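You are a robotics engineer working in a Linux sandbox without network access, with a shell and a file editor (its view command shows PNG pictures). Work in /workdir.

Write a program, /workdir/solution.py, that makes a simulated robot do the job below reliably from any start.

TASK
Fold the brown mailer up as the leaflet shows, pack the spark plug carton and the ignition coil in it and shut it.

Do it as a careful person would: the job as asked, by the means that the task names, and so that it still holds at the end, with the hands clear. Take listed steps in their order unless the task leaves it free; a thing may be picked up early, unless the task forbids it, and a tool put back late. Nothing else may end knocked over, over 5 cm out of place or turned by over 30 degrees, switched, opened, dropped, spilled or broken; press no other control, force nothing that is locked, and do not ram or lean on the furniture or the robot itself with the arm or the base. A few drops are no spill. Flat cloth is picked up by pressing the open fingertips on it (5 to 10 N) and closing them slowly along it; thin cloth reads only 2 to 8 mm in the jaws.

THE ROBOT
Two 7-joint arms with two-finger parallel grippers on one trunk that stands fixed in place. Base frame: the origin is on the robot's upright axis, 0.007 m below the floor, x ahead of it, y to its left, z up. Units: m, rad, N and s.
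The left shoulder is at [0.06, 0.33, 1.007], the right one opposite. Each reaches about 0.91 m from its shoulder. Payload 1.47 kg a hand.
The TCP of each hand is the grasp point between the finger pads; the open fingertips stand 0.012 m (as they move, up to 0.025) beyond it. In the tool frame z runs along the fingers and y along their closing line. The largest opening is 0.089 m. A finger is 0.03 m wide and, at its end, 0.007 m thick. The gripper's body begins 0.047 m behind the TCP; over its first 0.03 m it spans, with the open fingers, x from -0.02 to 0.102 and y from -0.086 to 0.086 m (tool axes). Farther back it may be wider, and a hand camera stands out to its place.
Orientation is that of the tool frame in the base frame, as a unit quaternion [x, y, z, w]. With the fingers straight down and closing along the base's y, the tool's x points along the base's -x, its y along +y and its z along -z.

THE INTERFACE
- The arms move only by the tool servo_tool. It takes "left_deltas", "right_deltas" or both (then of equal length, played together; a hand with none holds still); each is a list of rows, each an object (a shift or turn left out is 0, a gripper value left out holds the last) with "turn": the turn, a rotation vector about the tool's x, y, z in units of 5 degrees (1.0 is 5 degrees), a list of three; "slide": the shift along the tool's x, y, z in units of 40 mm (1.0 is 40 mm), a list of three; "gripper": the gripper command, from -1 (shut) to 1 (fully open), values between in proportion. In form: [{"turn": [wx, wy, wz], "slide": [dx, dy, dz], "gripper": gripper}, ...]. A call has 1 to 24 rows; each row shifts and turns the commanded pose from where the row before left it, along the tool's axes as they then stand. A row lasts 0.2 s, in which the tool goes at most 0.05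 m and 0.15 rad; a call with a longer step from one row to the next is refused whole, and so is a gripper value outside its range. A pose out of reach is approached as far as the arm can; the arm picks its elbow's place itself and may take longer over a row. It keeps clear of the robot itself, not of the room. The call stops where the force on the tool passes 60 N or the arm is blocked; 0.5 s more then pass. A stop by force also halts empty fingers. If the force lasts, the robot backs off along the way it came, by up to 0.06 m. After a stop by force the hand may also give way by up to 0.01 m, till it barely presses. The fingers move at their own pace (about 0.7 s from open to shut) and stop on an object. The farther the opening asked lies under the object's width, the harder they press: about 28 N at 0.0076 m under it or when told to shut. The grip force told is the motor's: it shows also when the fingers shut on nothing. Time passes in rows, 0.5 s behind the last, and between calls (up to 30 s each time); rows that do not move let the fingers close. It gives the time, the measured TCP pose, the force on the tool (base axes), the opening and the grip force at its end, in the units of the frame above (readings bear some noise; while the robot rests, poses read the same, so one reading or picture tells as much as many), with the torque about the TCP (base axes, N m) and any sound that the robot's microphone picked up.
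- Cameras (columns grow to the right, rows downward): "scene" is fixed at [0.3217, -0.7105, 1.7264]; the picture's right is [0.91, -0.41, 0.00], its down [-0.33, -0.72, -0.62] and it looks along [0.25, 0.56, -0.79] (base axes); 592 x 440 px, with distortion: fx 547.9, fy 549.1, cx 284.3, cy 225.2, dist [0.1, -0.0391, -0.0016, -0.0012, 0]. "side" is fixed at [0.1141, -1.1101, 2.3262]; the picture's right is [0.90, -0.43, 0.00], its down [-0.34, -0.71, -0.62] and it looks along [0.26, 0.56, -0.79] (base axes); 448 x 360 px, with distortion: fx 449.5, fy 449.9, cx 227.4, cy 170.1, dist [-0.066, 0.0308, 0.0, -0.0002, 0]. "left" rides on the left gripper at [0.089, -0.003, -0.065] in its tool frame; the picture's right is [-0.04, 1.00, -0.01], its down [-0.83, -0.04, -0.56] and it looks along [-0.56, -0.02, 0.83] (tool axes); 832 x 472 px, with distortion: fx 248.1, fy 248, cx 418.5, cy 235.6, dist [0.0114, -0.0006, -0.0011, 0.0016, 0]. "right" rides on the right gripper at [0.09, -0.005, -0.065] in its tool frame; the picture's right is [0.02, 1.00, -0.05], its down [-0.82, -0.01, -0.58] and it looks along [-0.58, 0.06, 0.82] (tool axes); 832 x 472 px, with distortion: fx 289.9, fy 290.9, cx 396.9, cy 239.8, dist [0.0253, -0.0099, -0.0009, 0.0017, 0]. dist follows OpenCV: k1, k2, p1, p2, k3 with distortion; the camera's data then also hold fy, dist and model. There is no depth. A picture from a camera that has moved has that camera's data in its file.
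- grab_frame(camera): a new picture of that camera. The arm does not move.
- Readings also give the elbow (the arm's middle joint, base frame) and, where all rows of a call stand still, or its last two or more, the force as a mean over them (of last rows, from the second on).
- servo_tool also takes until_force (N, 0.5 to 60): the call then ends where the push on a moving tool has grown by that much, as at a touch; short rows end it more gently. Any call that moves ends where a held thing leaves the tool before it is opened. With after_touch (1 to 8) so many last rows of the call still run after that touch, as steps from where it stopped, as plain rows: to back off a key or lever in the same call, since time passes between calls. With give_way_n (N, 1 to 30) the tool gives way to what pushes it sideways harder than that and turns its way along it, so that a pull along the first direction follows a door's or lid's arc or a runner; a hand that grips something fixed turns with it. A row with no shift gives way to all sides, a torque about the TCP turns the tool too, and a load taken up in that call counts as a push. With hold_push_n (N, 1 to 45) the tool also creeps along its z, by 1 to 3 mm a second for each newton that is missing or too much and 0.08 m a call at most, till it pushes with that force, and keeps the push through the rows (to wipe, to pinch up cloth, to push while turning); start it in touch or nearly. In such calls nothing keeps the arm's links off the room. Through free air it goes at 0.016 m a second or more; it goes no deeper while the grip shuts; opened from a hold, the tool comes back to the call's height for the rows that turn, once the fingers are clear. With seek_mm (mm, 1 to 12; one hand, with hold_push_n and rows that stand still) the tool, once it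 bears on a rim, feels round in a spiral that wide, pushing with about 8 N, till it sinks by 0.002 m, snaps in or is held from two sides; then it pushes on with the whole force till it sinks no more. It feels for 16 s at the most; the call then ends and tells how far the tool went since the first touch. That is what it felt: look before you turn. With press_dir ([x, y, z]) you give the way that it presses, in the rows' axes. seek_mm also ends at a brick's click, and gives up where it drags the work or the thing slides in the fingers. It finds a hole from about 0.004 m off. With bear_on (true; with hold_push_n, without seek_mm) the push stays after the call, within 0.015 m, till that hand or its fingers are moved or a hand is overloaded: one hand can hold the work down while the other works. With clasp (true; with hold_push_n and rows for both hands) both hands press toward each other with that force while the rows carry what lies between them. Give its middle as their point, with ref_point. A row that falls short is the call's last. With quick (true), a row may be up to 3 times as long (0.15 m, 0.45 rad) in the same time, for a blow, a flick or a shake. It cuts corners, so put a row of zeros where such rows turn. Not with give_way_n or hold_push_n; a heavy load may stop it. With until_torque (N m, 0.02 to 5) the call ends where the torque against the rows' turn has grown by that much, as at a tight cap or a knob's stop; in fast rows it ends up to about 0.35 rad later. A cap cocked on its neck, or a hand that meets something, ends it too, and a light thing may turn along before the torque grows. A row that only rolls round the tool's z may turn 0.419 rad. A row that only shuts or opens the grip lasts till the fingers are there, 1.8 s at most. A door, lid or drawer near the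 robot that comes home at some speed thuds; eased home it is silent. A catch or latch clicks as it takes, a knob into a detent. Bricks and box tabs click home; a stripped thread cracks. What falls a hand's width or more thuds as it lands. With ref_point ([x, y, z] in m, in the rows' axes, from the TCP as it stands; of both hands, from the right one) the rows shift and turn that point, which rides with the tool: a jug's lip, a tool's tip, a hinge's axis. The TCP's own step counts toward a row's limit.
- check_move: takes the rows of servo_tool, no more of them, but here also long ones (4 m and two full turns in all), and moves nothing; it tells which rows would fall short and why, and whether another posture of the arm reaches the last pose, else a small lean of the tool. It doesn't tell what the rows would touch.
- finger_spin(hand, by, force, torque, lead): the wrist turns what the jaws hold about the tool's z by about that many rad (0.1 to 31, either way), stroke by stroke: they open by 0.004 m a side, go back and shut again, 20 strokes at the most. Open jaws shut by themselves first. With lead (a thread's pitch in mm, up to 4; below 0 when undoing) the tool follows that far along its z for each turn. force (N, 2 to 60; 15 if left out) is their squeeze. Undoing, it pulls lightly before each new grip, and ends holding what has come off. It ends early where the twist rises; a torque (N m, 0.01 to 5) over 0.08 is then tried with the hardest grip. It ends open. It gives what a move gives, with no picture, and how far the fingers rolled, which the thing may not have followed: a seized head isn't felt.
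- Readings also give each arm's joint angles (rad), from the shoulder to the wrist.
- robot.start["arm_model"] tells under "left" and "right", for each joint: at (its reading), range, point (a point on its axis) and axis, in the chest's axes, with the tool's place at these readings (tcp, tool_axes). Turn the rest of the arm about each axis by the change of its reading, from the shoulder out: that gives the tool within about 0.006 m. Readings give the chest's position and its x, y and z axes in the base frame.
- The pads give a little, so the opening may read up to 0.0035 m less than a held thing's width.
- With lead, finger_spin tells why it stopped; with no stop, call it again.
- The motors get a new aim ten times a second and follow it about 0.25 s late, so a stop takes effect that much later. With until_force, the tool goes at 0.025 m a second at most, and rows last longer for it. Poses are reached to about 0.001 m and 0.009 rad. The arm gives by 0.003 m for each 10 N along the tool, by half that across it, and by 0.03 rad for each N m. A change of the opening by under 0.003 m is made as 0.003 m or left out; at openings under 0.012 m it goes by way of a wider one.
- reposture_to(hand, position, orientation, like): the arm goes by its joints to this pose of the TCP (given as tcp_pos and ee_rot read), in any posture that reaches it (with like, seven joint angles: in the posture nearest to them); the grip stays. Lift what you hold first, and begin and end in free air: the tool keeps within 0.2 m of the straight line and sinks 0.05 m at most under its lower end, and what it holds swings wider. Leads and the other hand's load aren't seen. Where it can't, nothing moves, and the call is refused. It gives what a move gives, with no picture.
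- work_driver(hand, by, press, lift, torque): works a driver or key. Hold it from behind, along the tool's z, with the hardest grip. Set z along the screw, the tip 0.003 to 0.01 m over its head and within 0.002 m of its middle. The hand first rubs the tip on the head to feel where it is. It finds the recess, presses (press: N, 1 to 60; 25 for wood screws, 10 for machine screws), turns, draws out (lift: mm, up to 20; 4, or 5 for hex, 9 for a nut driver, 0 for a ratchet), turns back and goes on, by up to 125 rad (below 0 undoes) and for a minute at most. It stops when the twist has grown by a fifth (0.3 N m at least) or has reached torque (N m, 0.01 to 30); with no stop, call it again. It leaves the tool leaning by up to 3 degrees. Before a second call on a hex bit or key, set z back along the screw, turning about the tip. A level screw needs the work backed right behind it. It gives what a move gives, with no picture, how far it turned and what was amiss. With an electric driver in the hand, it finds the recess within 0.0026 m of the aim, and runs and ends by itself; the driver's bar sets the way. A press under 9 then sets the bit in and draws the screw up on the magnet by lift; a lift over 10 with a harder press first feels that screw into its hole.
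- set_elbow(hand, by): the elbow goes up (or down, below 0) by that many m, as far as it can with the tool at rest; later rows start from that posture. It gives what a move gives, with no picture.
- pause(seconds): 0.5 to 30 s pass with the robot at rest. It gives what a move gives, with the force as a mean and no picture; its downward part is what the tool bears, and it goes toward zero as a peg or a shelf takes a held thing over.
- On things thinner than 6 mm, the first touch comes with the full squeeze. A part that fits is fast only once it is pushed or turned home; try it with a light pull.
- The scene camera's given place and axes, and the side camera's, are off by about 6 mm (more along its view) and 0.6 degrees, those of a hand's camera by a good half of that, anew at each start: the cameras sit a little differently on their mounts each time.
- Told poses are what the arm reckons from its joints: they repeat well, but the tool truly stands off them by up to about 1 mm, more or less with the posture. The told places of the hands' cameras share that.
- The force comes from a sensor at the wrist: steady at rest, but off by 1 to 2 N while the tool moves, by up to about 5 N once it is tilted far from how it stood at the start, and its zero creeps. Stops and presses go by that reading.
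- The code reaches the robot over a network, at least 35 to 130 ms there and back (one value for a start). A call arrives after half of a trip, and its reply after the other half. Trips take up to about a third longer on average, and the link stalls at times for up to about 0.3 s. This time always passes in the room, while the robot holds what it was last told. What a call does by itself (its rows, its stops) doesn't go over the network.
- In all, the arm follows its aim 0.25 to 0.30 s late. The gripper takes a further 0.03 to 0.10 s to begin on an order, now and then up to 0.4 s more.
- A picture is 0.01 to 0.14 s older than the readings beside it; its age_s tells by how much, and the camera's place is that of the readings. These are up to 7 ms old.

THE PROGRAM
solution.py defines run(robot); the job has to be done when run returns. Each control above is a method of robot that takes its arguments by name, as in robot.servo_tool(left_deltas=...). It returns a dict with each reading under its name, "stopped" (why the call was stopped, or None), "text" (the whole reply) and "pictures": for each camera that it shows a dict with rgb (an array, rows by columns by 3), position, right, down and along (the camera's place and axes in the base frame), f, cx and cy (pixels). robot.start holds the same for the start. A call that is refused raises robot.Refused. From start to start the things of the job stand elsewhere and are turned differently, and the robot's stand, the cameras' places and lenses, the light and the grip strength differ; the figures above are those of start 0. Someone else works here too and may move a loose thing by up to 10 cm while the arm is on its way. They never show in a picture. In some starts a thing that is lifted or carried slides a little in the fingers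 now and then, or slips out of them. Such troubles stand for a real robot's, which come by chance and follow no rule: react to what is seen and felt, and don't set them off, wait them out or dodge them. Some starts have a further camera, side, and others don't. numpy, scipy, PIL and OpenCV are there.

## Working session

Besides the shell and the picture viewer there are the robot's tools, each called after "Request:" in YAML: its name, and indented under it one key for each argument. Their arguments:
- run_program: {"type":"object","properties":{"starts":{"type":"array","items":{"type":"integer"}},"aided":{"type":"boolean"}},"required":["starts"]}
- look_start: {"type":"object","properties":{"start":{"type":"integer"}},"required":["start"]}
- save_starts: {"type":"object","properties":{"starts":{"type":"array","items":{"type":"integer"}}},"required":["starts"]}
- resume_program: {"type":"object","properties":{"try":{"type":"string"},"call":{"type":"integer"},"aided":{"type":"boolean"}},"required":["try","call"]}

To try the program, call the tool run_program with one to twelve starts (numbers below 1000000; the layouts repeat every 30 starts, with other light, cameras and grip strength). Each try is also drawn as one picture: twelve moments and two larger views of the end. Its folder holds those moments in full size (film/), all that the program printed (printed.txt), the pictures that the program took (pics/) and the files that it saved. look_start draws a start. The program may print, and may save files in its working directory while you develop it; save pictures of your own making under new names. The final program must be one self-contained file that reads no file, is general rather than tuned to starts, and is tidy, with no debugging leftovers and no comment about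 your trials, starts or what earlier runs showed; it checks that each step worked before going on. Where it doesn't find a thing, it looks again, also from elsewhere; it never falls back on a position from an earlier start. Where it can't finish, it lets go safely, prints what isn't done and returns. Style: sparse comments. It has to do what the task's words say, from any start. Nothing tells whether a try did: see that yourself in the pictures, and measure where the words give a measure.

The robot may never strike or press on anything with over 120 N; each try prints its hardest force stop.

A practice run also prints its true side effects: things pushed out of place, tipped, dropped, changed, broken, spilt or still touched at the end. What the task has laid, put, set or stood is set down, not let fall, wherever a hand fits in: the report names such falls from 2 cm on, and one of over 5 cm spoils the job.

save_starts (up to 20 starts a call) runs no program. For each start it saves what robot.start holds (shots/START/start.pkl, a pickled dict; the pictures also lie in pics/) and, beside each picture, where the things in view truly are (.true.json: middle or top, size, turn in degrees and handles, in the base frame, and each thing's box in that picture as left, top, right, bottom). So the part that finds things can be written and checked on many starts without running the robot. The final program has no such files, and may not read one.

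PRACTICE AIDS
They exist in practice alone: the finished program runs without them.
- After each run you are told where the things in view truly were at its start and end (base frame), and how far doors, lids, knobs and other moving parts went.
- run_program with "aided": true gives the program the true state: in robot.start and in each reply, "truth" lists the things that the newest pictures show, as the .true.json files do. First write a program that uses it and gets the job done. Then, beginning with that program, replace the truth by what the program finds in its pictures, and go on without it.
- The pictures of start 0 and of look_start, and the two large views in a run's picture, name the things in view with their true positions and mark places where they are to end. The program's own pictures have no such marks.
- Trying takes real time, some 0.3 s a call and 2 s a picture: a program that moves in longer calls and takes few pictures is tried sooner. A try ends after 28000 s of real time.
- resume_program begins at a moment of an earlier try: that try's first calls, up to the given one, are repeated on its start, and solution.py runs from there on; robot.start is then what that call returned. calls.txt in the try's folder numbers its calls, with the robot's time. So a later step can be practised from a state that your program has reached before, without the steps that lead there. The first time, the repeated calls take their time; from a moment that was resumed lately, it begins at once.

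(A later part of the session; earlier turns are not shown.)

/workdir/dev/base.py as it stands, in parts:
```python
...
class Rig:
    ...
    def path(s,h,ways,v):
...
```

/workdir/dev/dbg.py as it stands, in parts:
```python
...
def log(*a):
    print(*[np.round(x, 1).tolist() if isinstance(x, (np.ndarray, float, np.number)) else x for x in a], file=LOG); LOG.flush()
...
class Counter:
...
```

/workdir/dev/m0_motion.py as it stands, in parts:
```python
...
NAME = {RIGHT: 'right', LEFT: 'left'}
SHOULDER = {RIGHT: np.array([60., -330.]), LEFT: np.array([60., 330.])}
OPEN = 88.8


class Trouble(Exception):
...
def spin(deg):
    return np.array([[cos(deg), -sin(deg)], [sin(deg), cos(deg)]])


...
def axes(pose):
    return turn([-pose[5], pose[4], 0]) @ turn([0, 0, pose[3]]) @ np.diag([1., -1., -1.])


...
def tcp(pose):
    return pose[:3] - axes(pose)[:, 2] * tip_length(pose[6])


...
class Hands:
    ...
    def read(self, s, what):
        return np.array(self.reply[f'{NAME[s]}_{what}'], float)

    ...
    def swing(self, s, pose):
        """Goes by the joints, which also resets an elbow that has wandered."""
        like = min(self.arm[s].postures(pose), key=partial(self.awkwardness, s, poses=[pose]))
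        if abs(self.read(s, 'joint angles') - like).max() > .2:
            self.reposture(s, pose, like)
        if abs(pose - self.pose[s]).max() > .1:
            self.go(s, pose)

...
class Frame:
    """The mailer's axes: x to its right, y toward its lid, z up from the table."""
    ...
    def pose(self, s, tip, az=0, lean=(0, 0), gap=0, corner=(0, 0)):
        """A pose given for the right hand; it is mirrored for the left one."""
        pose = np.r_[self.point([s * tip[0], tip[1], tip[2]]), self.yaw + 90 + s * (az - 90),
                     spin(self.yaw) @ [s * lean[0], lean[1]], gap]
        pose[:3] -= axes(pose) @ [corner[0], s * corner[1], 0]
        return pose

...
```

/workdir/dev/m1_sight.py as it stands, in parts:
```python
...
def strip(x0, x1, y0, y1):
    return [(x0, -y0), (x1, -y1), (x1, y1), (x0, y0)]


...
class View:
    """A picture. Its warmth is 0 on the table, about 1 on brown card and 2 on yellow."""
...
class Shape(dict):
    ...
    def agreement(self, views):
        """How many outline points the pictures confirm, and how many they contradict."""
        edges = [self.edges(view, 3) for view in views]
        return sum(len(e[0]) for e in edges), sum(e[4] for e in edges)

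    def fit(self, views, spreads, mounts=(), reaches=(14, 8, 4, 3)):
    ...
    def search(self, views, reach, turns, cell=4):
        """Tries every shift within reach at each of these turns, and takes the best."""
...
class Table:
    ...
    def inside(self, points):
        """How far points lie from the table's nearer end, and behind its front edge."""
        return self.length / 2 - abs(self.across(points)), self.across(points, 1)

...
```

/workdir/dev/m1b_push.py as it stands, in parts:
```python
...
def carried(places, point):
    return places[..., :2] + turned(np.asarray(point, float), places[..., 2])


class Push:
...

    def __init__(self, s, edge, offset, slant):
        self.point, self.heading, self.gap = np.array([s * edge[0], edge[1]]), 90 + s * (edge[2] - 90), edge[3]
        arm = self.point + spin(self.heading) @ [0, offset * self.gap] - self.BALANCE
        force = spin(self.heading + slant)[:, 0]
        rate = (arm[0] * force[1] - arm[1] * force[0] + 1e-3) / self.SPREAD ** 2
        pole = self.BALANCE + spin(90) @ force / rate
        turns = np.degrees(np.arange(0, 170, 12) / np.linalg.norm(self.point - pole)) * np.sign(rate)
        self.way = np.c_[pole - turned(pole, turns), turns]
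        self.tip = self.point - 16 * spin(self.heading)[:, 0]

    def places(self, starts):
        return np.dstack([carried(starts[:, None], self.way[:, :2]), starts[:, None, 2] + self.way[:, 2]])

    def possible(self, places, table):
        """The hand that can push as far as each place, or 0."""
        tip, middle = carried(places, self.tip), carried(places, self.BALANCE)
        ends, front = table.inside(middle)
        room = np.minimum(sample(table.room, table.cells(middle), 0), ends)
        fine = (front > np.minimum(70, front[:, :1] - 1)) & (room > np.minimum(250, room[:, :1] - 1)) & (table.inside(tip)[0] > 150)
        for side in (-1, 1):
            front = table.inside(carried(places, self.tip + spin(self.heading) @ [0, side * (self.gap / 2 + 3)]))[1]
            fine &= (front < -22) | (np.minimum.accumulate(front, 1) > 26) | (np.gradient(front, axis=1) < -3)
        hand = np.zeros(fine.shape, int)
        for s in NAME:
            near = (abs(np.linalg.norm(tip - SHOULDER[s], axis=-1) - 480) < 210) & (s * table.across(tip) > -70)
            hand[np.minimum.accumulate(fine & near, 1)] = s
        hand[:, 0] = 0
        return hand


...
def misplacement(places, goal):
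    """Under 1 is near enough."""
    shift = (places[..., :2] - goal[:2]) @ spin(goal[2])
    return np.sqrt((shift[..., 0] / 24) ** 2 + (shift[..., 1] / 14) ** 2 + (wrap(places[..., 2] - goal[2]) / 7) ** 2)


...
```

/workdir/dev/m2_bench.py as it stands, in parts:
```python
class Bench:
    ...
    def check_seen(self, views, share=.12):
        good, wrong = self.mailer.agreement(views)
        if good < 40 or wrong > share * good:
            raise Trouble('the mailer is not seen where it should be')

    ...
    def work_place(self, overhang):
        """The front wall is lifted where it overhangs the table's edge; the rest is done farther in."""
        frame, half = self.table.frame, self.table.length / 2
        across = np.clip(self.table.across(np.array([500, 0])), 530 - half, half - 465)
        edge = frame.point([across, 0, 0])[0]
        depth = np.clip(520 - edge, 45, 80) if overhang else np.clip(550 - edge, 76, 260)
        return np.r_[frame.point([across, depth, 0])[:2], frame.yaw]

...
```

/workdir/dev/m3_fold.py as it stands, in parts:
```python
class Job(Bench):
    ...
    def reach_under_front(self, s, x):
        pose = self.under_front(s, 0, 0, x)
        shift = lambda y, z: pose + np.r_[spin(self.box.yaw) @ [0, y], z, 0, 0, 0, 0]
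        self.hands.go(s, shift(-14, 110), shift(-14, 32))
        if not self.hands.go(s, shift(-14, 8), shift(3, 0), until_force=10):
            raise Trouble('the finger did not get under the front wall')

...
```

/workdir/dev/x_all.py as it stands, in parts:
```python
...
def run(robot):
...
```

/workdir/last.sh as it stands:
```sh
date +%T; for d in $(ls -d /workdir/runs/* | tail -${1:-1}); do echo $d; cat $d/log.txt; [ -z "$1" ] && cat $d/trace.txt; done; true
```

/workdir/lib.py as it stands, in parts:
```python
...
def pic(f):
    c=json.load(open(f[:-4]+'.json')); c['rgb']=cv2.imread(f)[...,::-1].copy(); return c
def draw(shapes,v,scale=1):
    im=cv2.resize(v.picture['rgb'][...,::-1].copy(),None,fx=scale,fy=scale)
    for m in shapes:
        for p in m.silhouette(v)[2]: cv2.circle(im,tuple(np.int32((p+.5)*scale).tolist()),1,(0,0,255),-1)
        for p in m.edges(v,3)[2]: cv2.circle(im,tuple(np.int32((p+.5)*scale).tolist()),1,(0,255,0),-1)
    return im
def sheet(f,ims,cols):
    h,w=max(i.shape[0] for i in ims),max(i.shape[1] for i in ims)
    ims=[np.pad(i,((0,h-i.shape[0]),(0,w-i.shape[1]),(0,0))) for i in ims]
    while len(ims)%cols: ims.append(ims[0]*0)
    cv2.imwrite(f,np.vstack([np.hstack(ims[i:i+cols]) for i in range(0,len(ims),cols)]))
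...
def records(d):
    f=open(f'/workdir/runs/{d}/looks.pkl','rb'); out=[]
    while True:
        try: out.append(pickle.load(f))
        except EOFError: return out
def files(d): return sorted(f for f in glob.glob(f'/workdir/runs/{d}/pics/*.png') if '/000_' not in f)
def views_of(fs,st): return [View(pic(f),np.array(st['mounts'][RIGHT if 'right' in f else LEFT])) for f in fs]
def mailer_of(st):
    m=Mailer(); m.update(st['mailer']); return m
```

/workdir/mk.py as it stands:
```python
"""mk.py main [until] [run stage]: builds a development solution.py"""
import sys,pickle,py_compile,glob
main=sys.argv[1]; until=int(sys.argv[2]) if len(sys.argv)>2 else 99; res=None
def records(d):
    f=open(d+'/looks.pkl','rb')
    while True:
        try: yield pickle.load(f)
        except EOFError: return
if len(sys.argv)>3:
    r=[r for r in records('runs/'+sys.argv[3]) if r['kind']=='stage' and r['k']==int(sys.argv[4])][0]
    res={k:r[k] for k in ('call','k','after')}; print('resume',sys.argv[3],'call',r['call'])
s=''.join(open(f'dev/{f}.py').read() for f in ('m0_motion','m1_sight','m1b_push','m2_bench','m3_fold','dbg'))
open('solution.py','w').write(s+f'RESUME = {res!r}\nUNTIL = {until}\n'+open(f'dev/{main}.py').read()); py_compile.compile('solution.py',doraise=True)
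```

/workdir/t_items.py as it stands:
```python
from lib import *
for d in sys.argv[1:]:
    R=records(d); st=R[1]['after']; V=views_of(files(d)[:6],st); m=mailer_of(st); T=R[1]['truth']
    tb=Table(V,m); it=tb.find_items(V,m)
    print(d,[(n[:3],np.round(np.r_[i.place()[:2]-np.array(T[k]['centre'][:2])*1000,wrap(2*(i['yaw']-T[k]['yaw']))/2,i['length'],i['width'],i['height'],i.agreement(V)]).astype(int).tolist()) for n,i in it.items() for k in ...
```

Request:
run_program:
  starts: [0,7,28]
  aided: true

```text
start 0: the program ran to its end; ended at 180 s after 126 calls; force stops 0; side effects: rt box is still touched; picture: runs/042_start0/film.png
truly, at the start (base frame, m): brown mailer middle [0.604, -0.085, 0.748], turned -70.0 degrees; spark plug carton middle [0.578, 0.23, 0.761], turned 85.0 degrees; brown mailer inside top [0.608, -0.084, 0.749], turned -70.0 degrees; ignition coil middle [0.575, -0.403, 0.757], turned -80.0 degrees; brown mailer left inner wall middle [0.543, 0.08, 0.748], turned to 0.0 degrees (shut 90.0, open 0.0); brown mailer left wall top middle [0.553, 0.053, 0.748], turned to 0.0 degrees (shut 90.0, open 0.0); brown mailer left front ear middle [0.488, -0.009, 0.748], turned to -0.0 degrees (shut 90.0, open 0.0); brown mailer left outer wall middle [0.563, 0.024, 0.748], turned to -0.0 degrees (shut 90.0, open 0.0); brown mailer left back ear middle [0.642, 0.047, 0.748], turned to 0.0 degrees (shut 90.0, open 0.0); brown mailer front wall middle [0.526, -0.114, 0.748], turned to 0.0 degrees (shut 90.0, open 0.0); brown mailer left lid wing middle [0.726, 0.066, 0.748], turned to 0.0 degrees (shut 90.0, open 0.0); brown mailer back wall middle [0.682, -0.056, 0.748], turned to -0.0 degrees (shut 90.0, open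 0.0)
truly, at the end (base frame, m): brown mailer middle [0.489, -0.065, 0.748], turned -90.0 degrees; spark plug carton middle [0.546, 0.308, 0.761], turned 90.0 degrees; brown mailer inside top [0.493, -0.065, 0.749], turned -90.0 degrees; ignition coil middle [0.575, -0.403, 0.757], turned -80.0 degrees; brown mailer back wall middle [0.57, -0.065, 0.758], turned to 21.1 degrees (shut 90.0, open 0.0); brown mailer left outer wall middle [0.489, 0.052, 0.748], turned to 0.4 degrees (shut 90.0, open 0.0); brown mailer left back ear middle [0.569, 0.046, 0.758], turned to 0.6 degrees (shut 90.0, open 0.0); brown mailer front wall middle [0.405, -0.065, 0.749], turned to 1.1 degrees (shut 90.0, open 0.0); brown mailer left wall top middle [0.489, 0.082, 0.749], turned to -0.0 degrees (shut 90.0, open 0.0); brown mailer left front ear middle [0.407, 0.047, 0.749], turned to 0.1 degrees (shut 90.0, open 0.0); brown mailer left inner wall middle [0.489, 0.112, 0.749], turned to -0.0 degrees (shut 90.0, open 0.0); brown mailer lid middle [0.647, -0.065, 0.787], turned to -0.3 degrees (shut 90.0, open 0.0); brown mailer right outer wall middle [0.488, -0.182, 0.748], turned to 0.4 degrees (shut 90.0, open 0.0); brown mailer left lid wing middle [0.649, 0.035, 0.788], turned to 0.1 degrees (shut 90.0, open 0.0); brown mailer right back ear middle [0.569, -0.176, 0.757], turned to 0.0 degrees (shut 90.0, open 0.0); brown mailer right front ear middle [0.406, -0.176, 0.749], turned to -0.0 degrees (shut 90.0, open 0.0)
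truly, parts that move: brown mailer left inner wall turns from 90 (shut) to 0 (open) degrees: 0 at the start, 0 to 0 on the way, -0 at the end; brown mailer left wall top turns from 90 (shut) to 0 (open) degrees: 0 at the start, 0 to 0 on the way, -0 at the end; brown mailer left front ear turns from 90 (shut) to 0 (open) degrees: -0 at the start, -0 to 0.1 on the way, 0.1 at the end; brown mailer left outer wall turns from 90 (shut) to 0 (open) degrees: -0 at the start, -0 to 0.8 on the way, 0.4 at the end; brown mailer left back ear turns from 90 (shut) to 0 (open) degrees: 0 at the start, 0 to 0.6 on the way, 0.6 at the end; brown mailer front wall turns from 90 (shut) to 0 (open) degrees: 0 at the start, -2.5 to 6.4 on the way, 1.1 at the end; brown mailer left lid wing turns from 90 (shut) to 0 (open) degrees: 0 at the start, 0 to 0.1 on the way, 0.1 at the end; brown mailer back wall turns from 90 (shut) to 0 (open) degrees: -0 at the start, -0 to 57.2 on the way, 21.1 at the end

start 7: the program ran to its end; ended at 131 s after 91 calls; force stops 0; side effects: rt box is still touched; picture: runs/042_start7/film.png
truly, at the start (base frame, m): brown mailer middle [0.593, -0.028, 0.739], turned -100.0 degrees; spark plug carton middle [0.674, -0.309, 0.752], turned 40.0 degrees; brown mailer inside top [0.597, -0.029, 0.741], turned -100.0 degrees; ignition coil middle [0.748, 0.234, 0.75], turned 121.0 degrees; brown mailer left front ear middle [0.531, 0.095, 0.739], turned to -0.0 degrees (shut 90.0, open 0.0); brown mailer right front ear middle [0.494, -0.124, 0.739], turned to -0.0 degrees (shut 90.0, open 0.0); brown mailer front wall middle [0.511, -0.014, 0.739], turned to -0.0 degrees (shut 90.0, open 0.0); brown mailer right inner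 wall middle [0.564, -0.202, 0.739], turned to 0.0 degrees (shut 90.0, open 0.0); brown mailer right wall top middle [0.569, -0.173, 0.739], turned to 0.0 degrees (shut 90.0, open 0.0); brown mailer right outer wall middle [0.574, -0.144, 0.739], turned to -0.0 degrees (shut 90.0, open 0.0); brown mailer left outer wall middle [0.613, 0.087, 0.739], turned to -0.0 degrees (shut 90.0, open 0.0); brown mailer left wall top middle [0.618, 0.117, 0.739], turned to 0.0 degrees (shut 90.0, open 0.0); brown mailer left inner wall middle [0.623, 0.146, 0.739], turned to 0.0 degrees (shut 90.0, open 0.0); brown mailer right back ear middle [0.656, -0.152, 0.739], turned to 0.0 degrees (shut 90.0, open 0.0)
truly, at the end (base frame, m): brown mailer middle [0.546, -0.043, 0.739], turned -92.0 degrees; spark plug carton middle [0.674, -0.309, 0.752], turned 40.0 degrees; brown mailer inside top [0.55, -0.043, 0.741], turned -92.0 degrees; ignition coil middle [0.748, 0.234, 0.75], turned 121.0 degrees; brown mailer back wall middle [0.628, -0.045, 0.749], turned to 21.4 degrees (shut 90.0, open 0.0); brown mailer left outer wall middle [0.551, 0.074, 0.74], turned to 0.3 degrees (shut 90.0, open 0.0); brown mailer left back ear middle [0.63, 0.066, 0.749], turned to 0.6 degrees (shut 90.0, open 0.0); brown mailer front wall middle [0.463, -0.04, 0.74], turned to 1.1 degrees (shut 90.0, open 0.0); brown mailer left wall top middle [0.552, 0.104, 0.74], turned to -0.0 degrees (shut 90.0, open 0.0); brown mailer left front ear middle [0.468, 0.072, 0.74], turned to -0.0 degrees (shut 90.0, open 0.0); brown mailer left inner wall middle [0.553, 0.134, 0.74], turned to 0.0 degrees (shut 90.0, open 0.0); brown mailer lid middle [0.705, -0.048, 0.779], turned to -0.6 degrees (shut 90.0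, open 0.0); brown mailer right outer wall middle [0.542, -0.16, 0.74], turned to 0.3 degrees (shut 90.0, open 0.0); brown mailer left lid wing middle [0.71, 0.052, 0.779], turned to 0.1 degrees (shut 90.0, open 0.0); brown mailer right back ear middle [0.623, -0.157, 0.749], turned to 0.0 degrees (shut 90.0, open 0.0); brown mailer right front ear middle [0.461, -0.151, 0.74], turned to -0.0 degrees (shut 90.0, open 0.0)
truly, parts that move: brown mailer left front ear turns from 90 (shut) to 0 (open) degrees: -0 at the start, -0 to -0 on the way, -0 at the end; brown mailer right front ear turns from 90 (shut) to 0 (open) degrees: -0 at the start, -0 to -0 on the way, -0 at the end; brown mailer front wall turns from 90 (shut) to 0 (open) degrees: -0 at the start, -3.1 to 5.7 on the way, 1.1 at the end; brown mailer right inner wall turns from 90 (shut) to 0 (open) degrees: 0 at the start, 0 to 0 on the way, -0 at the end; brown mailer right wall top turns from 90 (shut) to 0 (open) degrees: 0 at the start, 0 to 0 on the way, -0 at the end; brown mailer right outer wall turns from 90 (shut) to 0 (open) degrees: -0 at the start, -0 to 0.7 on the way, 0.3 at the end; brown mailer left outer wall turns from 90 (shut) to 0 (open) degrees: -0 at the start, -0 to 0.8 on the way, 0.3 at the end; brown mailer left wall top turns from 90 (shut) to 0 (open) degrees: 0 at the start, 0 to 0 on the way, -0 at the end

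start 28: the program ran to its end; ended at 172 s after 116 calls; force stops 0; side effects: none; picture: runs/042_start28/film.png
truly, at the start (base frame, m): brown mailer middle [0.425, -0.021, 0.748], turned -170.0 degrees; spark plug carton middle [0.392, -0.326, 0.76], turned 21.0 degrees; brown mailer inside top [0.425, -0.025, 0.75], turned -170.0 degrees; ignition coil middle [0.605, 0.235, 0.757], turned 46.0 degrees; brown mailer front wall middle [0.41, 0.061, 0.748], turned to 0.0 degrees (shut 90.0, open 0.0); brown mailer left front ear middle [0.52, 0.079, 0.748], turned to -0.0 degrees (shut 90.0, open 0.0); brown mailer left outer wall middle [0.54, 0.0, 0.748], turned to -0.0 degrees (shut 90.0, open 0.0); brown mailer right lid wing middle [0.356, -0.203, 0.748], turned to 0.0 degrees (shut 90.0, open 0.0); brown mailer left wall top middle [0.569, 0.005, 0.748], turned to 0.0 degrees (shut 90.0, open 0.0); brown mailer tuck flap middle [0.468, -0.262, 0.748], turned to -0.0 degrees (shut 90.0, open 0.0); brown mailer lid middle [0.454, -0.184, 0.748], turned to -0.0 degrees (shut 90.0, open 0.0); brown mailer right front ear middle [0.301, 0.04, 0.748], turned to -0.0 degrees (shut 90.0, open 0.0); brown mailer left inner wall middle [0.599, 0.01, 0.748], turned to 0.0 degrees (shut 90.0, open 0.0); brown mailer right back ear middle [0.33, -0.122, 0.748], turned to 0.0 degrees (shut 90.0, open 0.0); brown mailer back wall middle [0.44, -0.103, 0.748], turned to -0.0 degrees (shut 90.0, open 0.0); brown mailer right outer wall middle [0.31, -0.042, 0.748], turned to -0.0 degrees (shut 90.0, open 0.0)
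truly, at the end (base frame, m): brown mailer middle [0.3, -0.004, 0.748], turned -91.0 degrees; spark plug carton middle [0.359, -0.356, 0.76], turned 15.0 degrees; brown mailer inside top [0.304, -0.004, 0.75], turned -91.0 degrees; ignition coil middle [0.605, 0.235, 0.757], turned 46.0 degrees; brown mailer left inner wall middle [0.304, 0.173, 0.748], turned to -0.0 degrees (shut 90.0, open 0.0); brown mailer right inner wall middle [0.297, -0.18, 0.748], turned to -0.0 degrees (shut 90.0, open 0.0); brown mailer left wall top middle [0.304, 0.143, 0.748], turned to -0.0 degrees (shut 90.0, open 0.0); brown mailer right wall top middle [0.297, -0.151, 0.748], turned to -0.0 degrees (shut 90.0, open 0.0); brown mailer left outer wall middle [0.303, 0.113, 0.748], turned to 0.0 degrees (shut 90.0, open 0.0); brown mailer right outer wall middle [0.298, -0.121, 0.748], turned to 0.0 degrees (shut 90.0, open 0.0); brown mailer right front ear middle [0.216, -0.113, 0.748], turned to 0.0 degrees (shut 90.0, open 0.0); brown mailer left front ear middle [0.221, 0.109, 0.748], turned to 0.0 degrees (shut 90.0, open 0.0); brown mailer left back ear middle [0.385, 0.106, 0.748], turned to 0.0 degrees (shut 90.0, open 0.0); brown mailer right back ear middle [0.38, -0.117, 0.748], turned to 0.0 degrees (shut 90.0, open 0.0); brown mailer left lid wing middle [0.47, 0.092, 0.748], turned to 0.0 degrees (shut 90.0, open 0.0); brown mailer right lid wing middle [0.466, -0.107, 0.748], turned to 0.0 degrees (shut 90.0, open 0.0)
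truly, parts that move: brown mailer front wall turns from 90 (shut) to 0 (open) degrees: 0 at the start, 0 to 0 on the way, -0 at the end; brown mailer left front ear turns from 90 (shut) to 0 (open) degrees: -0 at the start, -0 to -0 on the way, 0 at the end; brown mailer left outer wall turns from 90 (shut) to 0 (open) degrees: -0 at the start, -0 to 0.2 on the way, 0 at the end; brown mailer right lid wing turns from 90 (shut) to 0 (open) degrees: 0 at the start, 0 to 0 on the way, 0 at the end; brown mailer left wall top turns from 90 (shut) to 0 (open) degrees: 0 at the start, 0 to 0 on the way, -0 at the end; brown mailer tuck flap turns from 90 (shut) to 0 (open) degrees: -0 at the start, -0 to -0 on the way, 0 at the end; brown mailer lid turns from 90 (shut) to 0 (open) degrees: -0 at the start, -0 to -0 on the way, 0 at the end; brown mailer right front ear turns from 90 (shut) to 0 (open) degrees: -0 at the start, -0 to -0 on the way, 0 at the end
```

```bash
cd /workdir && cat > lg.py <<'E'
"""lg.py [n|dirs]: compact logs; hides good looks"""
import sys,glob,re,os
a=sys.argv[1:] or ['1']
ds=sorted(glob.glob('/workdir/runs/*'))[-int(a[0]):] if a[0].isdigit() else ['/workdir/runs/'+d for d in a]
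os.system('date +%T')
for d in ds:
    print('\n==',d[14:],end='')
    for l in open(d+'/log.txt'):
        l=l.strip(); m=re.match(r'look (\d+) (\d+)/(\d+) \d+ off \[(.*?)\] (\S+)',l)
        if m:
            if max(abs(float(x)) for x in m[4].split(',')+[m[5]])<2 and int(m[3])<6 and int(m[2])>60: continue
            l=l[:l.index(']')+10]
        if l.startswith(('plan','table','item','grip')): continue
        if l.startswith('STAGE'): w=l.split(); print(f'\nS{w[1]} c{w[-3]} t{w[-1][:-2]}',end=' ')
        else: print('|',re.sub(r"[\[\]',()]",'',l.replace('measure','m'))[:230],end=' ')
E
python3 lg.py 3
```

```text
09:25:23

== 042_start0
S0 c0 t0 
S1 c28 t47 | m back fit 20.7 true -0.0 STALE 
S2 c113 t166 | FAILED the mailer is not seen where it should be | failed 126 off -0.5 1.4 -0.7 0.0 
== 042_start28
S0 c0 t0 
S1 c28 t43 | ! 155.9 "right hand out of reach approached as far as the arm can: row 1 row 1: the arm would meet the robots body; short by 0.023 m and 0.0 rad" | FAILED the mailer is not seen where it should be | failed 116 off 0.2 -2.5 -0.4 0.7 
== 042_start7
S0 c0 t0 
S1 c28 t45 | m back fit 20.8 true -0.0 STALE 
S2 c78 t116 | FAILED the mailer is not seen where it should be | failed 91 off -0.0 1.4 -0.3 -0.4 
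```

```bash
cd /workdir && cat > t_look.py <<'E'
"""t_look.py run[:k] ... draws look k (default last) with the state before it, refitted"""
from lib import *
ims=[]
for a in sys.argv[1:]:
    d,_,k=a.partition(':'); R=[r for r in records(d) if r['kind']=='look']
    r=[r for r in R if r['call']>=int(k)][0] if k else R[-1]
    st=r['before']; V=views_of(files(d)[r['pics']-2:r['pics']],st); m=mailer_of(st)
    m.fit(V,dict.fromkeys(st['loose'],6)|dict(x=10,y=10,yaw=5)); print(d,r['call'],r['by'],[m.agreement([v]) for v in V],{k:round(m[k]) for k in st['loose']})
    ims+=[draw([m],v,.75) for v in V]
sheet('/tmp/m.png',ims,2)
E
python3 t_look.py 042_start0 042_start28; tail -12 runs/042_start28/trace.txt | cut -c1-140
```

```text
042_start0 123 confirm [(52, np.int64(0)), (0, np.int64(7))] {'back': 21}
042_start28 113 measure [(53, np.int64(94)), (56, np.int64(93))] {'back': 17}
97 147.1 l tip -26.8 78.7 39.0 | err -0.2 0.6 -0.4 0 0 0 | F -0.1 0.8 0.0 | w 0.0 | q 0.4 0.1 0.3 2.4 0.6 0.5 1.7 | el 0.28  
98 150.5 l tip -26.4 78.7 7.1 | err 0.3 0.5 10.7 0 -0 -0 | F -0.6 -0.1 0.8 | w 0.0 | q 0.4 0.2 0.3 2.4 0.6 0.4 1.7 | el 0.27 STOP 
99 152.2 l tip -26.7 78.6 6.7 | err -0.3 -0.0 -0.4 -0 -1 0 | F -0.6 -3.7 27.4 | w 0.0 | q 0.4 0.2 0.3 2.4 0.6 0.4 1.7 | el 0.27  
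102 155.1 r tip 55.4 -133.1 13.0 | err 0.4 -0.9 0.1 0 -0 0 | F 0.6 0.6 0.7 | w 0.0 | q 0.3 -0.6 1.5 2.9 0.4 0.4 1.4 | el -0.32  
103 155.9 r tip 55.3 -132.5 11.0 | err 0.3 -17.2 30.0 0 -0 0 | F 0.9 0.4 0.3 | w 0.0 | q 0.2 -0.6 1.5 2.9 0.4 0.4 1.4 | el -0.32  
104 159.1 r tip 55.0 -42.1 129.3 | err 0.0 -0.1 0.1 0 0 0 | F 0.4 0.0 0.4 | w 0.0 | q 0.4 -0.5 0.6 2.6 0.2 0.9 0.8 | el -0.34  
105 162.3 r tip 240.0 -10.0 149.4 | err 0.0 0.0 -0.6 0 -0 -0 | F -0.7 0.1 -0.1 | w 0.0 | q 0.4 -0.9 -0.2 2.9 0.1 1.1 0.3 | el -0.41  
106 164.1 l tip -35.0 9.6 27.6 | err -3.6 -4.4 -5.8 0 1 -0 | F 0.2 0.4 -0.1 | w 0.0 | q 0.5 -0.0 0.3 2.7 0.5 0.4 1.9 | el 0.29  
107 165.6 l tip -34.9 11.1 5.8 | err 0.1 1.5 4.2 0 -0 0 | F -1.5 -1.0 7.3 | w 0.0 | q 0.5 0.1 0.3 2.7 0.6 0.3 1.9 | el 0.28  
108 167.0 l tip -34.8 9.8 147.0 | err 0.2 0.2 0.4 0 -0 0 | F 0.4 0.3 -0.7 | w 0.0 | q 0.5 -0.3 0.3 2.6 0.4 0.8 2.0 | el 0.34  
109 169.5 r tip 239.9 -10.0 150.3 | err -0.1 0.0 0.3 -0 0 0 | F -0.3 0.4 0.0 | w 0.0 | q 0.2 -0.9 0.0 2.9 0.2 1.1 1.7 | el -0.36  R
110 170.9 l tip -240.0 -9.9 150.6 | err -0.0 0.1 0.6 0 -1 0 | F -0.2 0.5 -0.2 | w 0.0 | q 0.2 -0.8 0.0 2.8 0.2 1.1 1.7 | el 0.36  R
```

View /tmp/m.png

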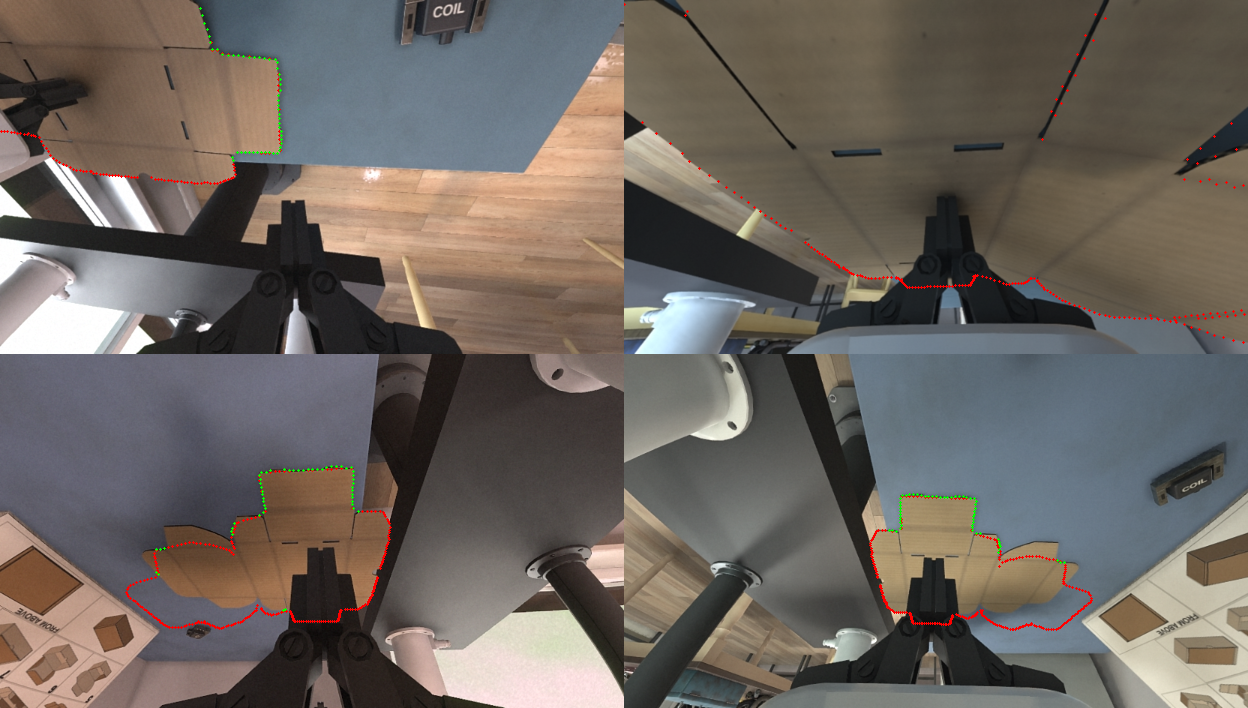

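```bash
cd /workdir && cat > dev/x_probe.py <<'E'
def run(robot):
    h = Hands(Counter(robot)); F = Frame([0, 0, 747], -90)
    for lean in (25, 18, 10):
        for depth in (12, 6):
            out = []
            for x in range(190, 240, 6):
                a, b = F.pose(1, (55, x, 80), 90, (0, -lean), 0, (15, 0)), F.pose(1, (55, x, -depth), 90, (0, -lean), 0, (15, 0))
                if x == 190 and depth == 12: h.swing(1, a)
                R = axes(h.pose[1])
                r = robot.check_move(right_deltas=[{'slide': (R.T @ (tcp(p) - tcp(q)) / 40).tolist()} for q, p in ((h.pose[1], a), (a, b))])
                m = re.search(r'short by ([\d.]+)', r['text']); out.append((x, m[1] if m else 'ok'))
                if x == 190 and depth == 12 and lean == 25: log(r['text'][:400])
            log(lean, depth, out)
E
python3 mk.py x_probe
```

```text
(no output)
```

Request:
run_program:
  starts: [28]
  aided: true

```text
start 28: the program ran to its end; ended at 18 s after 58 calls; force stops 0; side effects: none; picture: runs/043_start28/film.png
truly, at the start (base frame, m): brown mailer middle [0.425, -0.021, 0.748], turned -170.0 degrees; spark plug carton middle [0.392, -0.326, 0.76], turned 21.0 degrees; brown mailer inside top [0.425, -0.025, 0.75], turned -170.0 degrees; ignition coil middle [0.605, 0.235, 0.757], turned 46.0 degrees; brown mailer front wall middle [0.41, 0.061, 0.748], turned to 0.0 degrees (shut 90.0, open 0.0); brown mailer left front ear middle [0.52, 0.079, 0.748], turned to -0.0 degrees (shut 90.0, open 0.0); brown mailer left outer wall middle [0.54, 0.0, 0.748], turned to -0.0 degrees (shut 90.0, open 0.0); brown mailer right lid wing middle [0.356, -0.203, 0.748], turned to 0.0 degrees (shut 90.0, open 0.0); brown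 mailer left wall top middle [0.569, 0.005, 0.748], turned to 0.0 degrees (shut 90.0, open 0.0); brown mailer tuck flap middle [0.468, -0.262, 0.748], turned to -0.0 degrees (shut 90.0, open 0.0); brown mailer lid middle [0.454, -0.184, 0.748], turned to -0.0 degrees (shut 90.0, open 0.0); brown mailer right front ear middle [0.301, 0.04, 0.748], turned to -0.0 degrees (shut 90.0, open 0.0); brown mailer left inner wall middle [0.599, 0.01, 0.748], turned to 0.0 degrees (shut 90.0, open 0.0); brown mailer right back ear middle [0.33, -0.122, 0.748], turned to 0.0 degrees (shut 90.0, open 0.0); brown mailer back wall middle [0.44, -0.103, 0.748], turned to -0.0 degrees (shut 90.0, open 0.0); brown mailer right outer wall middle [0.31, -0.042, 0.748], turned to -0.0 degrees (shut 90.0, open 0.0)
truly, at the end (base frame, m): brown mailer middle [0.425, -0.021, 0.748], turned -170.0 degrees; spark plug carton middle [0.392, -0.326, 0.76], turned 21.0 degrees; brown mailer inside top [0.425, -0.025, 0.75], turned -170.0 degrees; ignition coil middle [0.605, 0.235, 0.757], turned 46.0 degrees; brown mailer right inner wall middle [0.251, -0.053, 0.748], turned to 0.0 degrees (shut 90.0, open 0.0); brown mailer right wall top middle [0.28, -0.047, 0.748], turned to 0.0 degrees (shut 90.0, open 0.0); brown mailer right outer wall middle [0.31, -0.042, 0.748], turned to -0.0 degrees (shut 90.0, open 0.0); brown mailer right front ear middle [0.301, 0.04, 0.748], turned to -0.0 degrees (shut 90.0, open 0.0); brown mailer right back ear middle [0.33, -0.122, 0.748], turned to 0.0 degrees (shut 90.0, open 0.0); brown mailer right lid wing middle [0.356, -0.203, 0.748], turned to 0.0 degrees (shut 90.0, open 0.0); brown mailer front wall middle [0.41, 0.061, 0.748], turned to 0.0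 degrees (shut 90.0, open 0.0); brown mailer back wall middle [0.44, -0.103, 0.748], turned to -0.0 degrees (shut 90.0, open 0.0); brown mailer left front ear middle [0.52, 0.079, 0.748], turned to -0.0 degrees (shut 90.0, open 0.0); brown mailer lid middle [0.454, -0.184, 0.748], turned to -0.0 degrees (shut 90.0, open 0.0); brown mailer left outer wall middle [0.54, 0.0, 0.748], turned to -0.0 degrees (shut 90.0, open 0.0); brown mailer left wall top middle [0.569, 0.005, 0.748], turned to 0.0 degrees (shut 90.0, open 0.0)
truly, parts that move: brown mailer front wall turns from 90 (shut) to 0 (open) degrees: 0 at the start, 0 to 0 on the way, 0 at the end; brown mailer left front ear turns from 90 (shut) to 0 (open) degrees: -0 at the start, -0 to -0 on the way, -0 at the end; brown mailer left outer wall turns from 90 (shut) to 0 (open) degrees: -0 at the start, -0 to -0 on the way, -0 at the end; brown mailer right lid wing turns from 90 (shut) to 0 (open) degrees: 0 at the start, 0 to 0 on the way, 0 at the end; brown mailer left wall top turns from 90 (shut) to 0 (open) degrees: 0 at the start, 0 to 0 on the way, 0 at the end; brown mailer tuck flap turns from 90 (shut) to 0 (open) degrees: -0 at the start, -0 to -0 on the way, -0 at the end; brown mailer lid turns from 90 (shut) to 0 (open) degrees: -0 at the start, -0 to -0 on the way, -0 at the end; brown mailer right front ear turns from 90 (shut) to 0 (open) degrees: -0 at the start, -0 to -0 on the way, -0 at the end
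```

```bash
cd /workdir && cat $(ls -d runs/* | tail -1)/log.txt
```

```text
right hand would fall short: row 2 (row 2: the arm would meet the robot's body; short by 0.022 m and 0.0 rad; no clear posture reaches the last pose from here)
25 12 [(190, '0.022'), (196, '0.009'), (202, 'ok'), (208, 'ok'), (214, 'ok'), (220, 'ok'), (226, 'ok'), (232, 'ok'), (238, 'ok')]
25 6 [(190, '0.015'), (196, '0.004'), (202, 'ok'), (208, 'ok'), (214, 'ok'), (220, 'ok'), (226, 'ok'), (232, 'ok'), (238, 'ok')]
18 12 [(190, '0.019'), (196, '0.006'), (202, 'ok'), (208, 'ok'), (214, 'ok'), (220, 'ok'), (226, 'ok'), (232, 'ok'), (238, 'ok')]
18 6 [(190, '0.012'), (196, 'ok'), (202, 'ok'), (208, 'ok'), (214, 'ok'), (220, 'ok'), (226, 'ok'), (232, 'ok'), (238, 'ok')]
10 12 [(190, '0.014'), (196, 'ok'), (202, 'ok'), (208, 'ok'), (214, 'ok'), (220, 'ok'), (226, 'ok'), (232, 'ok'), (238, 'ok')]
10 6 [(190, '0.009'), (196, 'ok'), (202, 'ok'), (208, 'ok'), (214, 'ok'), (220, 'ok'), (226, 'ok'), (232, 'ok'), (238, 'ok')]
```

```bash
cd /workdir && python3 - <<'E'
p='/workdir/dev/m1b_push.py'; s=open(p).read()
s=s.replace('''        for side in (-1, 1):
            front = table.inside(carried(places, self.tip + spin(self.heading) @ [0, side * (self.gap / 2 + 3)]))[1]
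            fine &= (front < -22) | (np.minimum.accumulate(front, 1) > 26) | (np.gradient(front, axis=1) < -3)
''','''        nearest = np.min([carried(places, (s * x, y))[..., 0] for s in NAME for x, y in self.CORNERS], 0)
        fine &= nearest > np.minimum(STAND + 10, nearest[:, :1] - 1)
        for side in (-1, 1):
            finger = carried(places, self.tip + spin(self.heading) @ [0, side * (self.gap / 2 + 3)])
            front = table.inside(finger)[1]
            fine &= (front < -22) | (np.minimum.accumulate(front, 1) > 26) | (np.gradient(front, axis=1) < -3)
            fine &= finger[..., 0] > STAND + 25
''')
s=s.replace('''
    def __init__(self, s, edge''','''    CORNERS = [(203, 52), (203, -52), (138, -92), (90, -110), (125, 199), (65, 266)]

    def __init__(self, s, edge''')
s=s.replace('''    """Under 1 is near enough."""
    shift = (places[..., :2] - goal[:2]) @ spin(goal[2])
    return np.sqrt((shift[..., 0] / 24) ** 2 + (shift[..., 1] / 14) ** 2 +''','''    """Under 1 is near enough; close to the robot's stand there is less play."""
    lifted = carried(goal, (48, -110.6))
    shift = (carried(places, (48, -110.6)) - lifted) @ spin(goal[2]) / [20, np.clip(lifted[0] - STAND - 33, 5, 15)]
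    return np.sqrt((shift ** 2).sum(-1) +''')
open(p,'w').write(s)
p='/workdir/dev/m0_motion.py'; s=open(p).read()
s=s.replace("OPEN = 88.8\n","OPEN = 88.8\nSTAND = 170  # the front of the plate that carries the arms\n")
open(p,'w').write(s)
p='/workdir/dev/m2_bench.py'; s=open(p).read()
s=s.replace("depth = np.clip(520 - edge, 45, 80) if overhang","depth = max(np.clip(520 - edge, 45, 80), STAND + 149 - edge) if overhang")
s=s.replace("if good < 40 or wrong > share * good:","if good < 30 or wrong > 12 + share * good:")
open(p,'w').write(s)
p='/workdir/dev/m3_fold.py'; s=open(p).read()
s=s.replace("shift(-14, 8)","shift(-12, 9)")
open(p,'w').write(s)
E
python3 mk.py x_all 99 042_start7 2
```

```text
resume 042_start7 call 78
```

Request:
resume_program:
  try: "042_start7"
  call: 78
  aided: true

```text
start 7: the program ran to its end; ended at 129 s after 13 calls; force stops 0; side effects: rt box is still touched; picture: runs/044_start7/film.png
truly, at the start (base frame, m): brown mailer middle [0.593, -0.028, 0.739], turned -100.0 degrees; spark plug carton middle [0.674, -0.309, 0.752], turned 40.0 degrees; brown mailer inside top [0.597, -0.029, 0.741], turned -100.0 degrees; ignition coil middle [0.748, 0.234, 0.75], turned 121.0 degrees; brown mailer left front ear middle [0.531, 0.095, 0.739], turned to -0.0 degrees (shut 90.0, open 0.0); brown mailer right front ear middle [0.494, -0.124, 0.739], turned to -0.0 degrees (shut 90.0, open 0.0); brown mailer front wall middle [0.511, -0.014, 0.739], turned to -0.0 degrees (shut 90.0, open 0.0); brown mailer right inner wall middle [0.564, -0.202, 0.739], turned to 0.0 degrees (shut 90.0, open 0.0); brown mailer right wall top middle [0.569, -0.173, 0.739], turned to 0.0 degrees (shut 90.0, open 0.0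); brown mailer right outer wall middle [0.574, -0.144, 0.739], turned to -0.0 degrees (shut 90.0, open 0.0); brown mailer left outer wall middle [0.613, 0.087, 0.739], turned to -0.0 degrees (shut 90.0, open 0.0); brown mailer left wall top middle [0.618, 0.117, 0.739], turned to 0.0 degrees (shut 90.0, open 0.0); brown mailer left inner wall middle [0.623, 0.146, 0.739], turned to 0.0 degrees (shut 90.0, open 0.0); brown mailer right back ear middle [0.656, -0.152, 0.739], turned to 0.0 degrees (shut 90.0, open 0.0)
truly, at the end (base frame, m): brown mailer middle [0.546, -0.042, 0.739], turned -92.0 degrees; spark plug carton middle [0.674, -0.309, 0.752], turned 40.0 degrees; brown mailer inside top [0.55, -0.043, 0.741], turned -92.0 degrees; ignition coil middle [0.748, 0.234, 0.75], turned 121.0 degrees; brown mailer back wall middle [0.628, -0.045, 0.749], turned to 21.4 degrees (shut 90.0, open 0.0); brown mailer left outer wall middle [0.55, 0.075, 0.74], turned to 0.3 degrees (shut 90.0, open 0.0); brown mailer left back ear middle [0.63, 0.066, 0.749], turned to 0.6 degrees (shut 90.0, open 0.0); brown mailer front wall middle [0.463, -0.04, 0.74], turned to 1.1 degrees (shut 90.0, open 0.0); brown mailer left wall top middle [0.551, 0.105, 0.74], turned to -0.0 degrees (shut 90.0, open 0.0); brown mailer left front ear middle [0.468, 0.072, 0.74], turned to -0.0 degrees (shut 90.0, open 0.0); brown mailer left inner wall middle [0.552, 0.134, 0.74], turned to 0.0 degrees (shut 90.0, open 0.0); brown mailer lid middle [0.704, -0.048, 0.779], turned to -0.6 degrees (shut 90.0, open 0.0); brown mailer right outer wall middle [0.542, -0.159, 0.74], turned to 0.3 degrees (shut 90.0, open 0.0); brown mailer left lid wing middle [0.709, 0.052, 0.779], turned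 to 0.1 degrees (shut 90.0, open 0.0); brown mailer right back ear middle [0.623, -0.156, 0.749], turned to 0.0 degrees (shut 90.0, open 0.0); brown mailer right front ear middle [0.46, -0.151, 0.74], turned to -0.0 degrees (shut 90.0, open 0.0)
truly, parts that move: brown mailer left front ear turns from 90 (shut) to 0 (open) degrees: -0 at the start, -0 to -0 on the way, -0 at the end; brown mailer right front ear turns from 90 (shut) to 0 (open) degrees: -0 at the start, -0 to -0 on the way, -0 at the end; brown mailer front wall turns from 90 (shut) to 0 (open) degrees: -0 at the start, -3.1 to 5.7 on the way, 1.1 at the end; brown mailer right inner wall turns from 90 (shut) to 0 (open) degrees: 0 at the start, 0 to 0 on the way, -0 at the end; brown mailer right wall top turns from 90 (shut) to 0 (open) degrees: 0 at the start, 0 to 0 on the way, -0 at the end; brown mailer right outer wall turns from 90 (shut) to 0 (open) degrees: -0 at the start, -0 to 0.7 on the way, 0.3 at the end; brown mailer left outer wall turns from 90 (shut) to 0 (open) degrees: -0 at the start, -0 to 0.8 on the way, 0.3 at the end; brown mailer left wall top turns from 90 (shut) to 0 (open) degrees: 0 at the start, 0 to 0 on the way, -0 at the end
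```

```bash
cd /workdir && python3 lg.py
```

```text
09:30:36

== 044_start7
S2 c78 t116 | FAILED the mailer is not seen where it should be | failed 91 off -0.9 1.4 -0.3 -0.4 
```

```bash
cd /workdir && python3 t_look.py 044_start7
```

```text
044_start7 88 confirm [(78, np.int64(0)), (62, np.int64(0))] {'back': 21}
```

View /tmp/m.png

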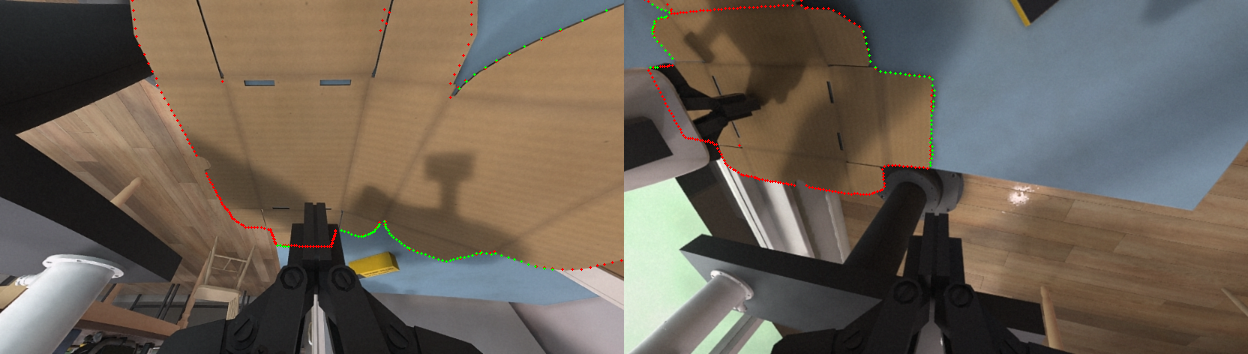

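```bash
cd /workdir && ls runs/044_start7/pics/*.png | xargs -n1 basename | tr '\n' ' '; python3 - <<'E'
p='/workdir/lib.py'; s=open(p).read()
s=s.replace("def files(d): return sorted(f for f in glob.glob(f'/workdir/runs/{d}/pics/*.png') if '/000_' not in f)",'''def files(d):
    no=lambda f:int(os.path.basename(f).split('_')[0]); fs=sorted(glob.glob(f'/workdir/runs/{d}/pics/*.png'),key=no)
    return [f for f in fs if no(f)>0][-sum(1 for l in open(f'/workdir/runs/{d}/calls.txt') if 'grab_frame' in l and int(l.split()[0])>records(d)[0]['call']):]''')
open(p,'w').write(s)
E
head -3 runs/044_start7/calls.txt; python3 t_look.py 044_start7
```

```text
097_left.png 102_right.png 103_left.png 107_right.png 109_left.png 110_scene.png 111_left.png 112_right.png 1 2.3 s reposture_to
2 4.6 s servo_tool
3 6.7 s reposture_to
044_start7 88 confirm [(61, np.int64(0)), (0, np.int64(60))] {'back': 22}
```

View /tmp/m.png

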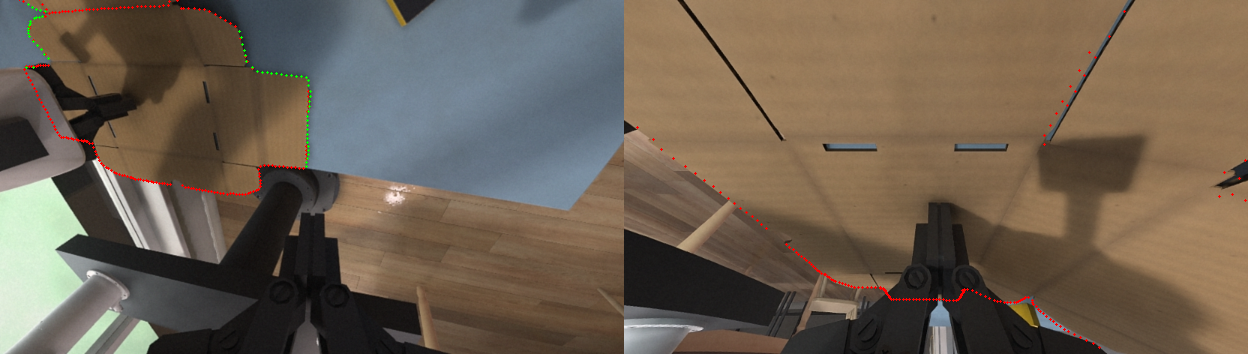

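```bash
cd /workdir && python3 - <<'E'
from lib import *
for d in ('042_start0','042_start7','042_start28'):
  for cam in ('right','left'):
    out=[]
    for f in [f for f in files(d) if cam in f][::2]:
        v=View(pic(f),np.zeros(6))
        light = np.log(cv2.GaussianBlur(np.float32(v.picture['rgb']), (0, 0), .8) + 6); w=light[...,0]-light[...,2]
        g=(slice(400,430),slice(300,330))
        out.append('%d,%d/%d,%d'%(100*(w-v.warmth*.73)[0,0],np.exp((v.dark+light[...,2])[0,0]),100*np.median(w[g]),np.exp(np.median(light[...,2][g]))))
    print(d,cam,' '.join(out))
E
```

```text
042_start0 right -21,113/-1,52 -20,103/0,38 -21,128/7,33 -23,117/-3,40 -22,124/-3,42 -22,127/-3,44 -22,129/-3,45 -22,130/-3,45 -22,143/4,37 -22,132/5,34 -22,135/4,35
042_start0 left -41,98/-14,43 -39,84/-20,55 -40,92/-16,29 -38,92/-5,79 -38,96/-16,39 -39,90/-17,36 -38,92/-17,37 -39,90/-17,36 -43,75/-18,41 -41,110/-21,50 -18,102/-20,45
042_start7 right -24,134/10,82 -23,130/-21,90 -23,177/3,63 -23,189/-17,76 -22,128/11,30 -23,140/0,55 -23,176/-12,81 -23,142/0,56
042_start7 left -31,119/1,69 -31,107/34,69 -32,112/0,149 -31,106/-4,27 -31,105/36,58 -29,146/20,57 -31,111/27,67 4,34/15,62
042_start28 right -11,111/20,91 -11,104/0,81 -9,120/44,82 -9,132/19,124 -11,114/-7,103 -11,102/-7,92 -11,112/-7,101 -11,111/-7,101 -9,124/23,146 -11,108/20,105
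042_start28 left -24,128/4,47 -22,139/3,43 -22,136/-1,36 -22,120/4,36 -22,125/4,38 -22,122/4,37 -22,121/4,36 -23,111/4,32 -23,104/8,37 -23,137/0,41
```

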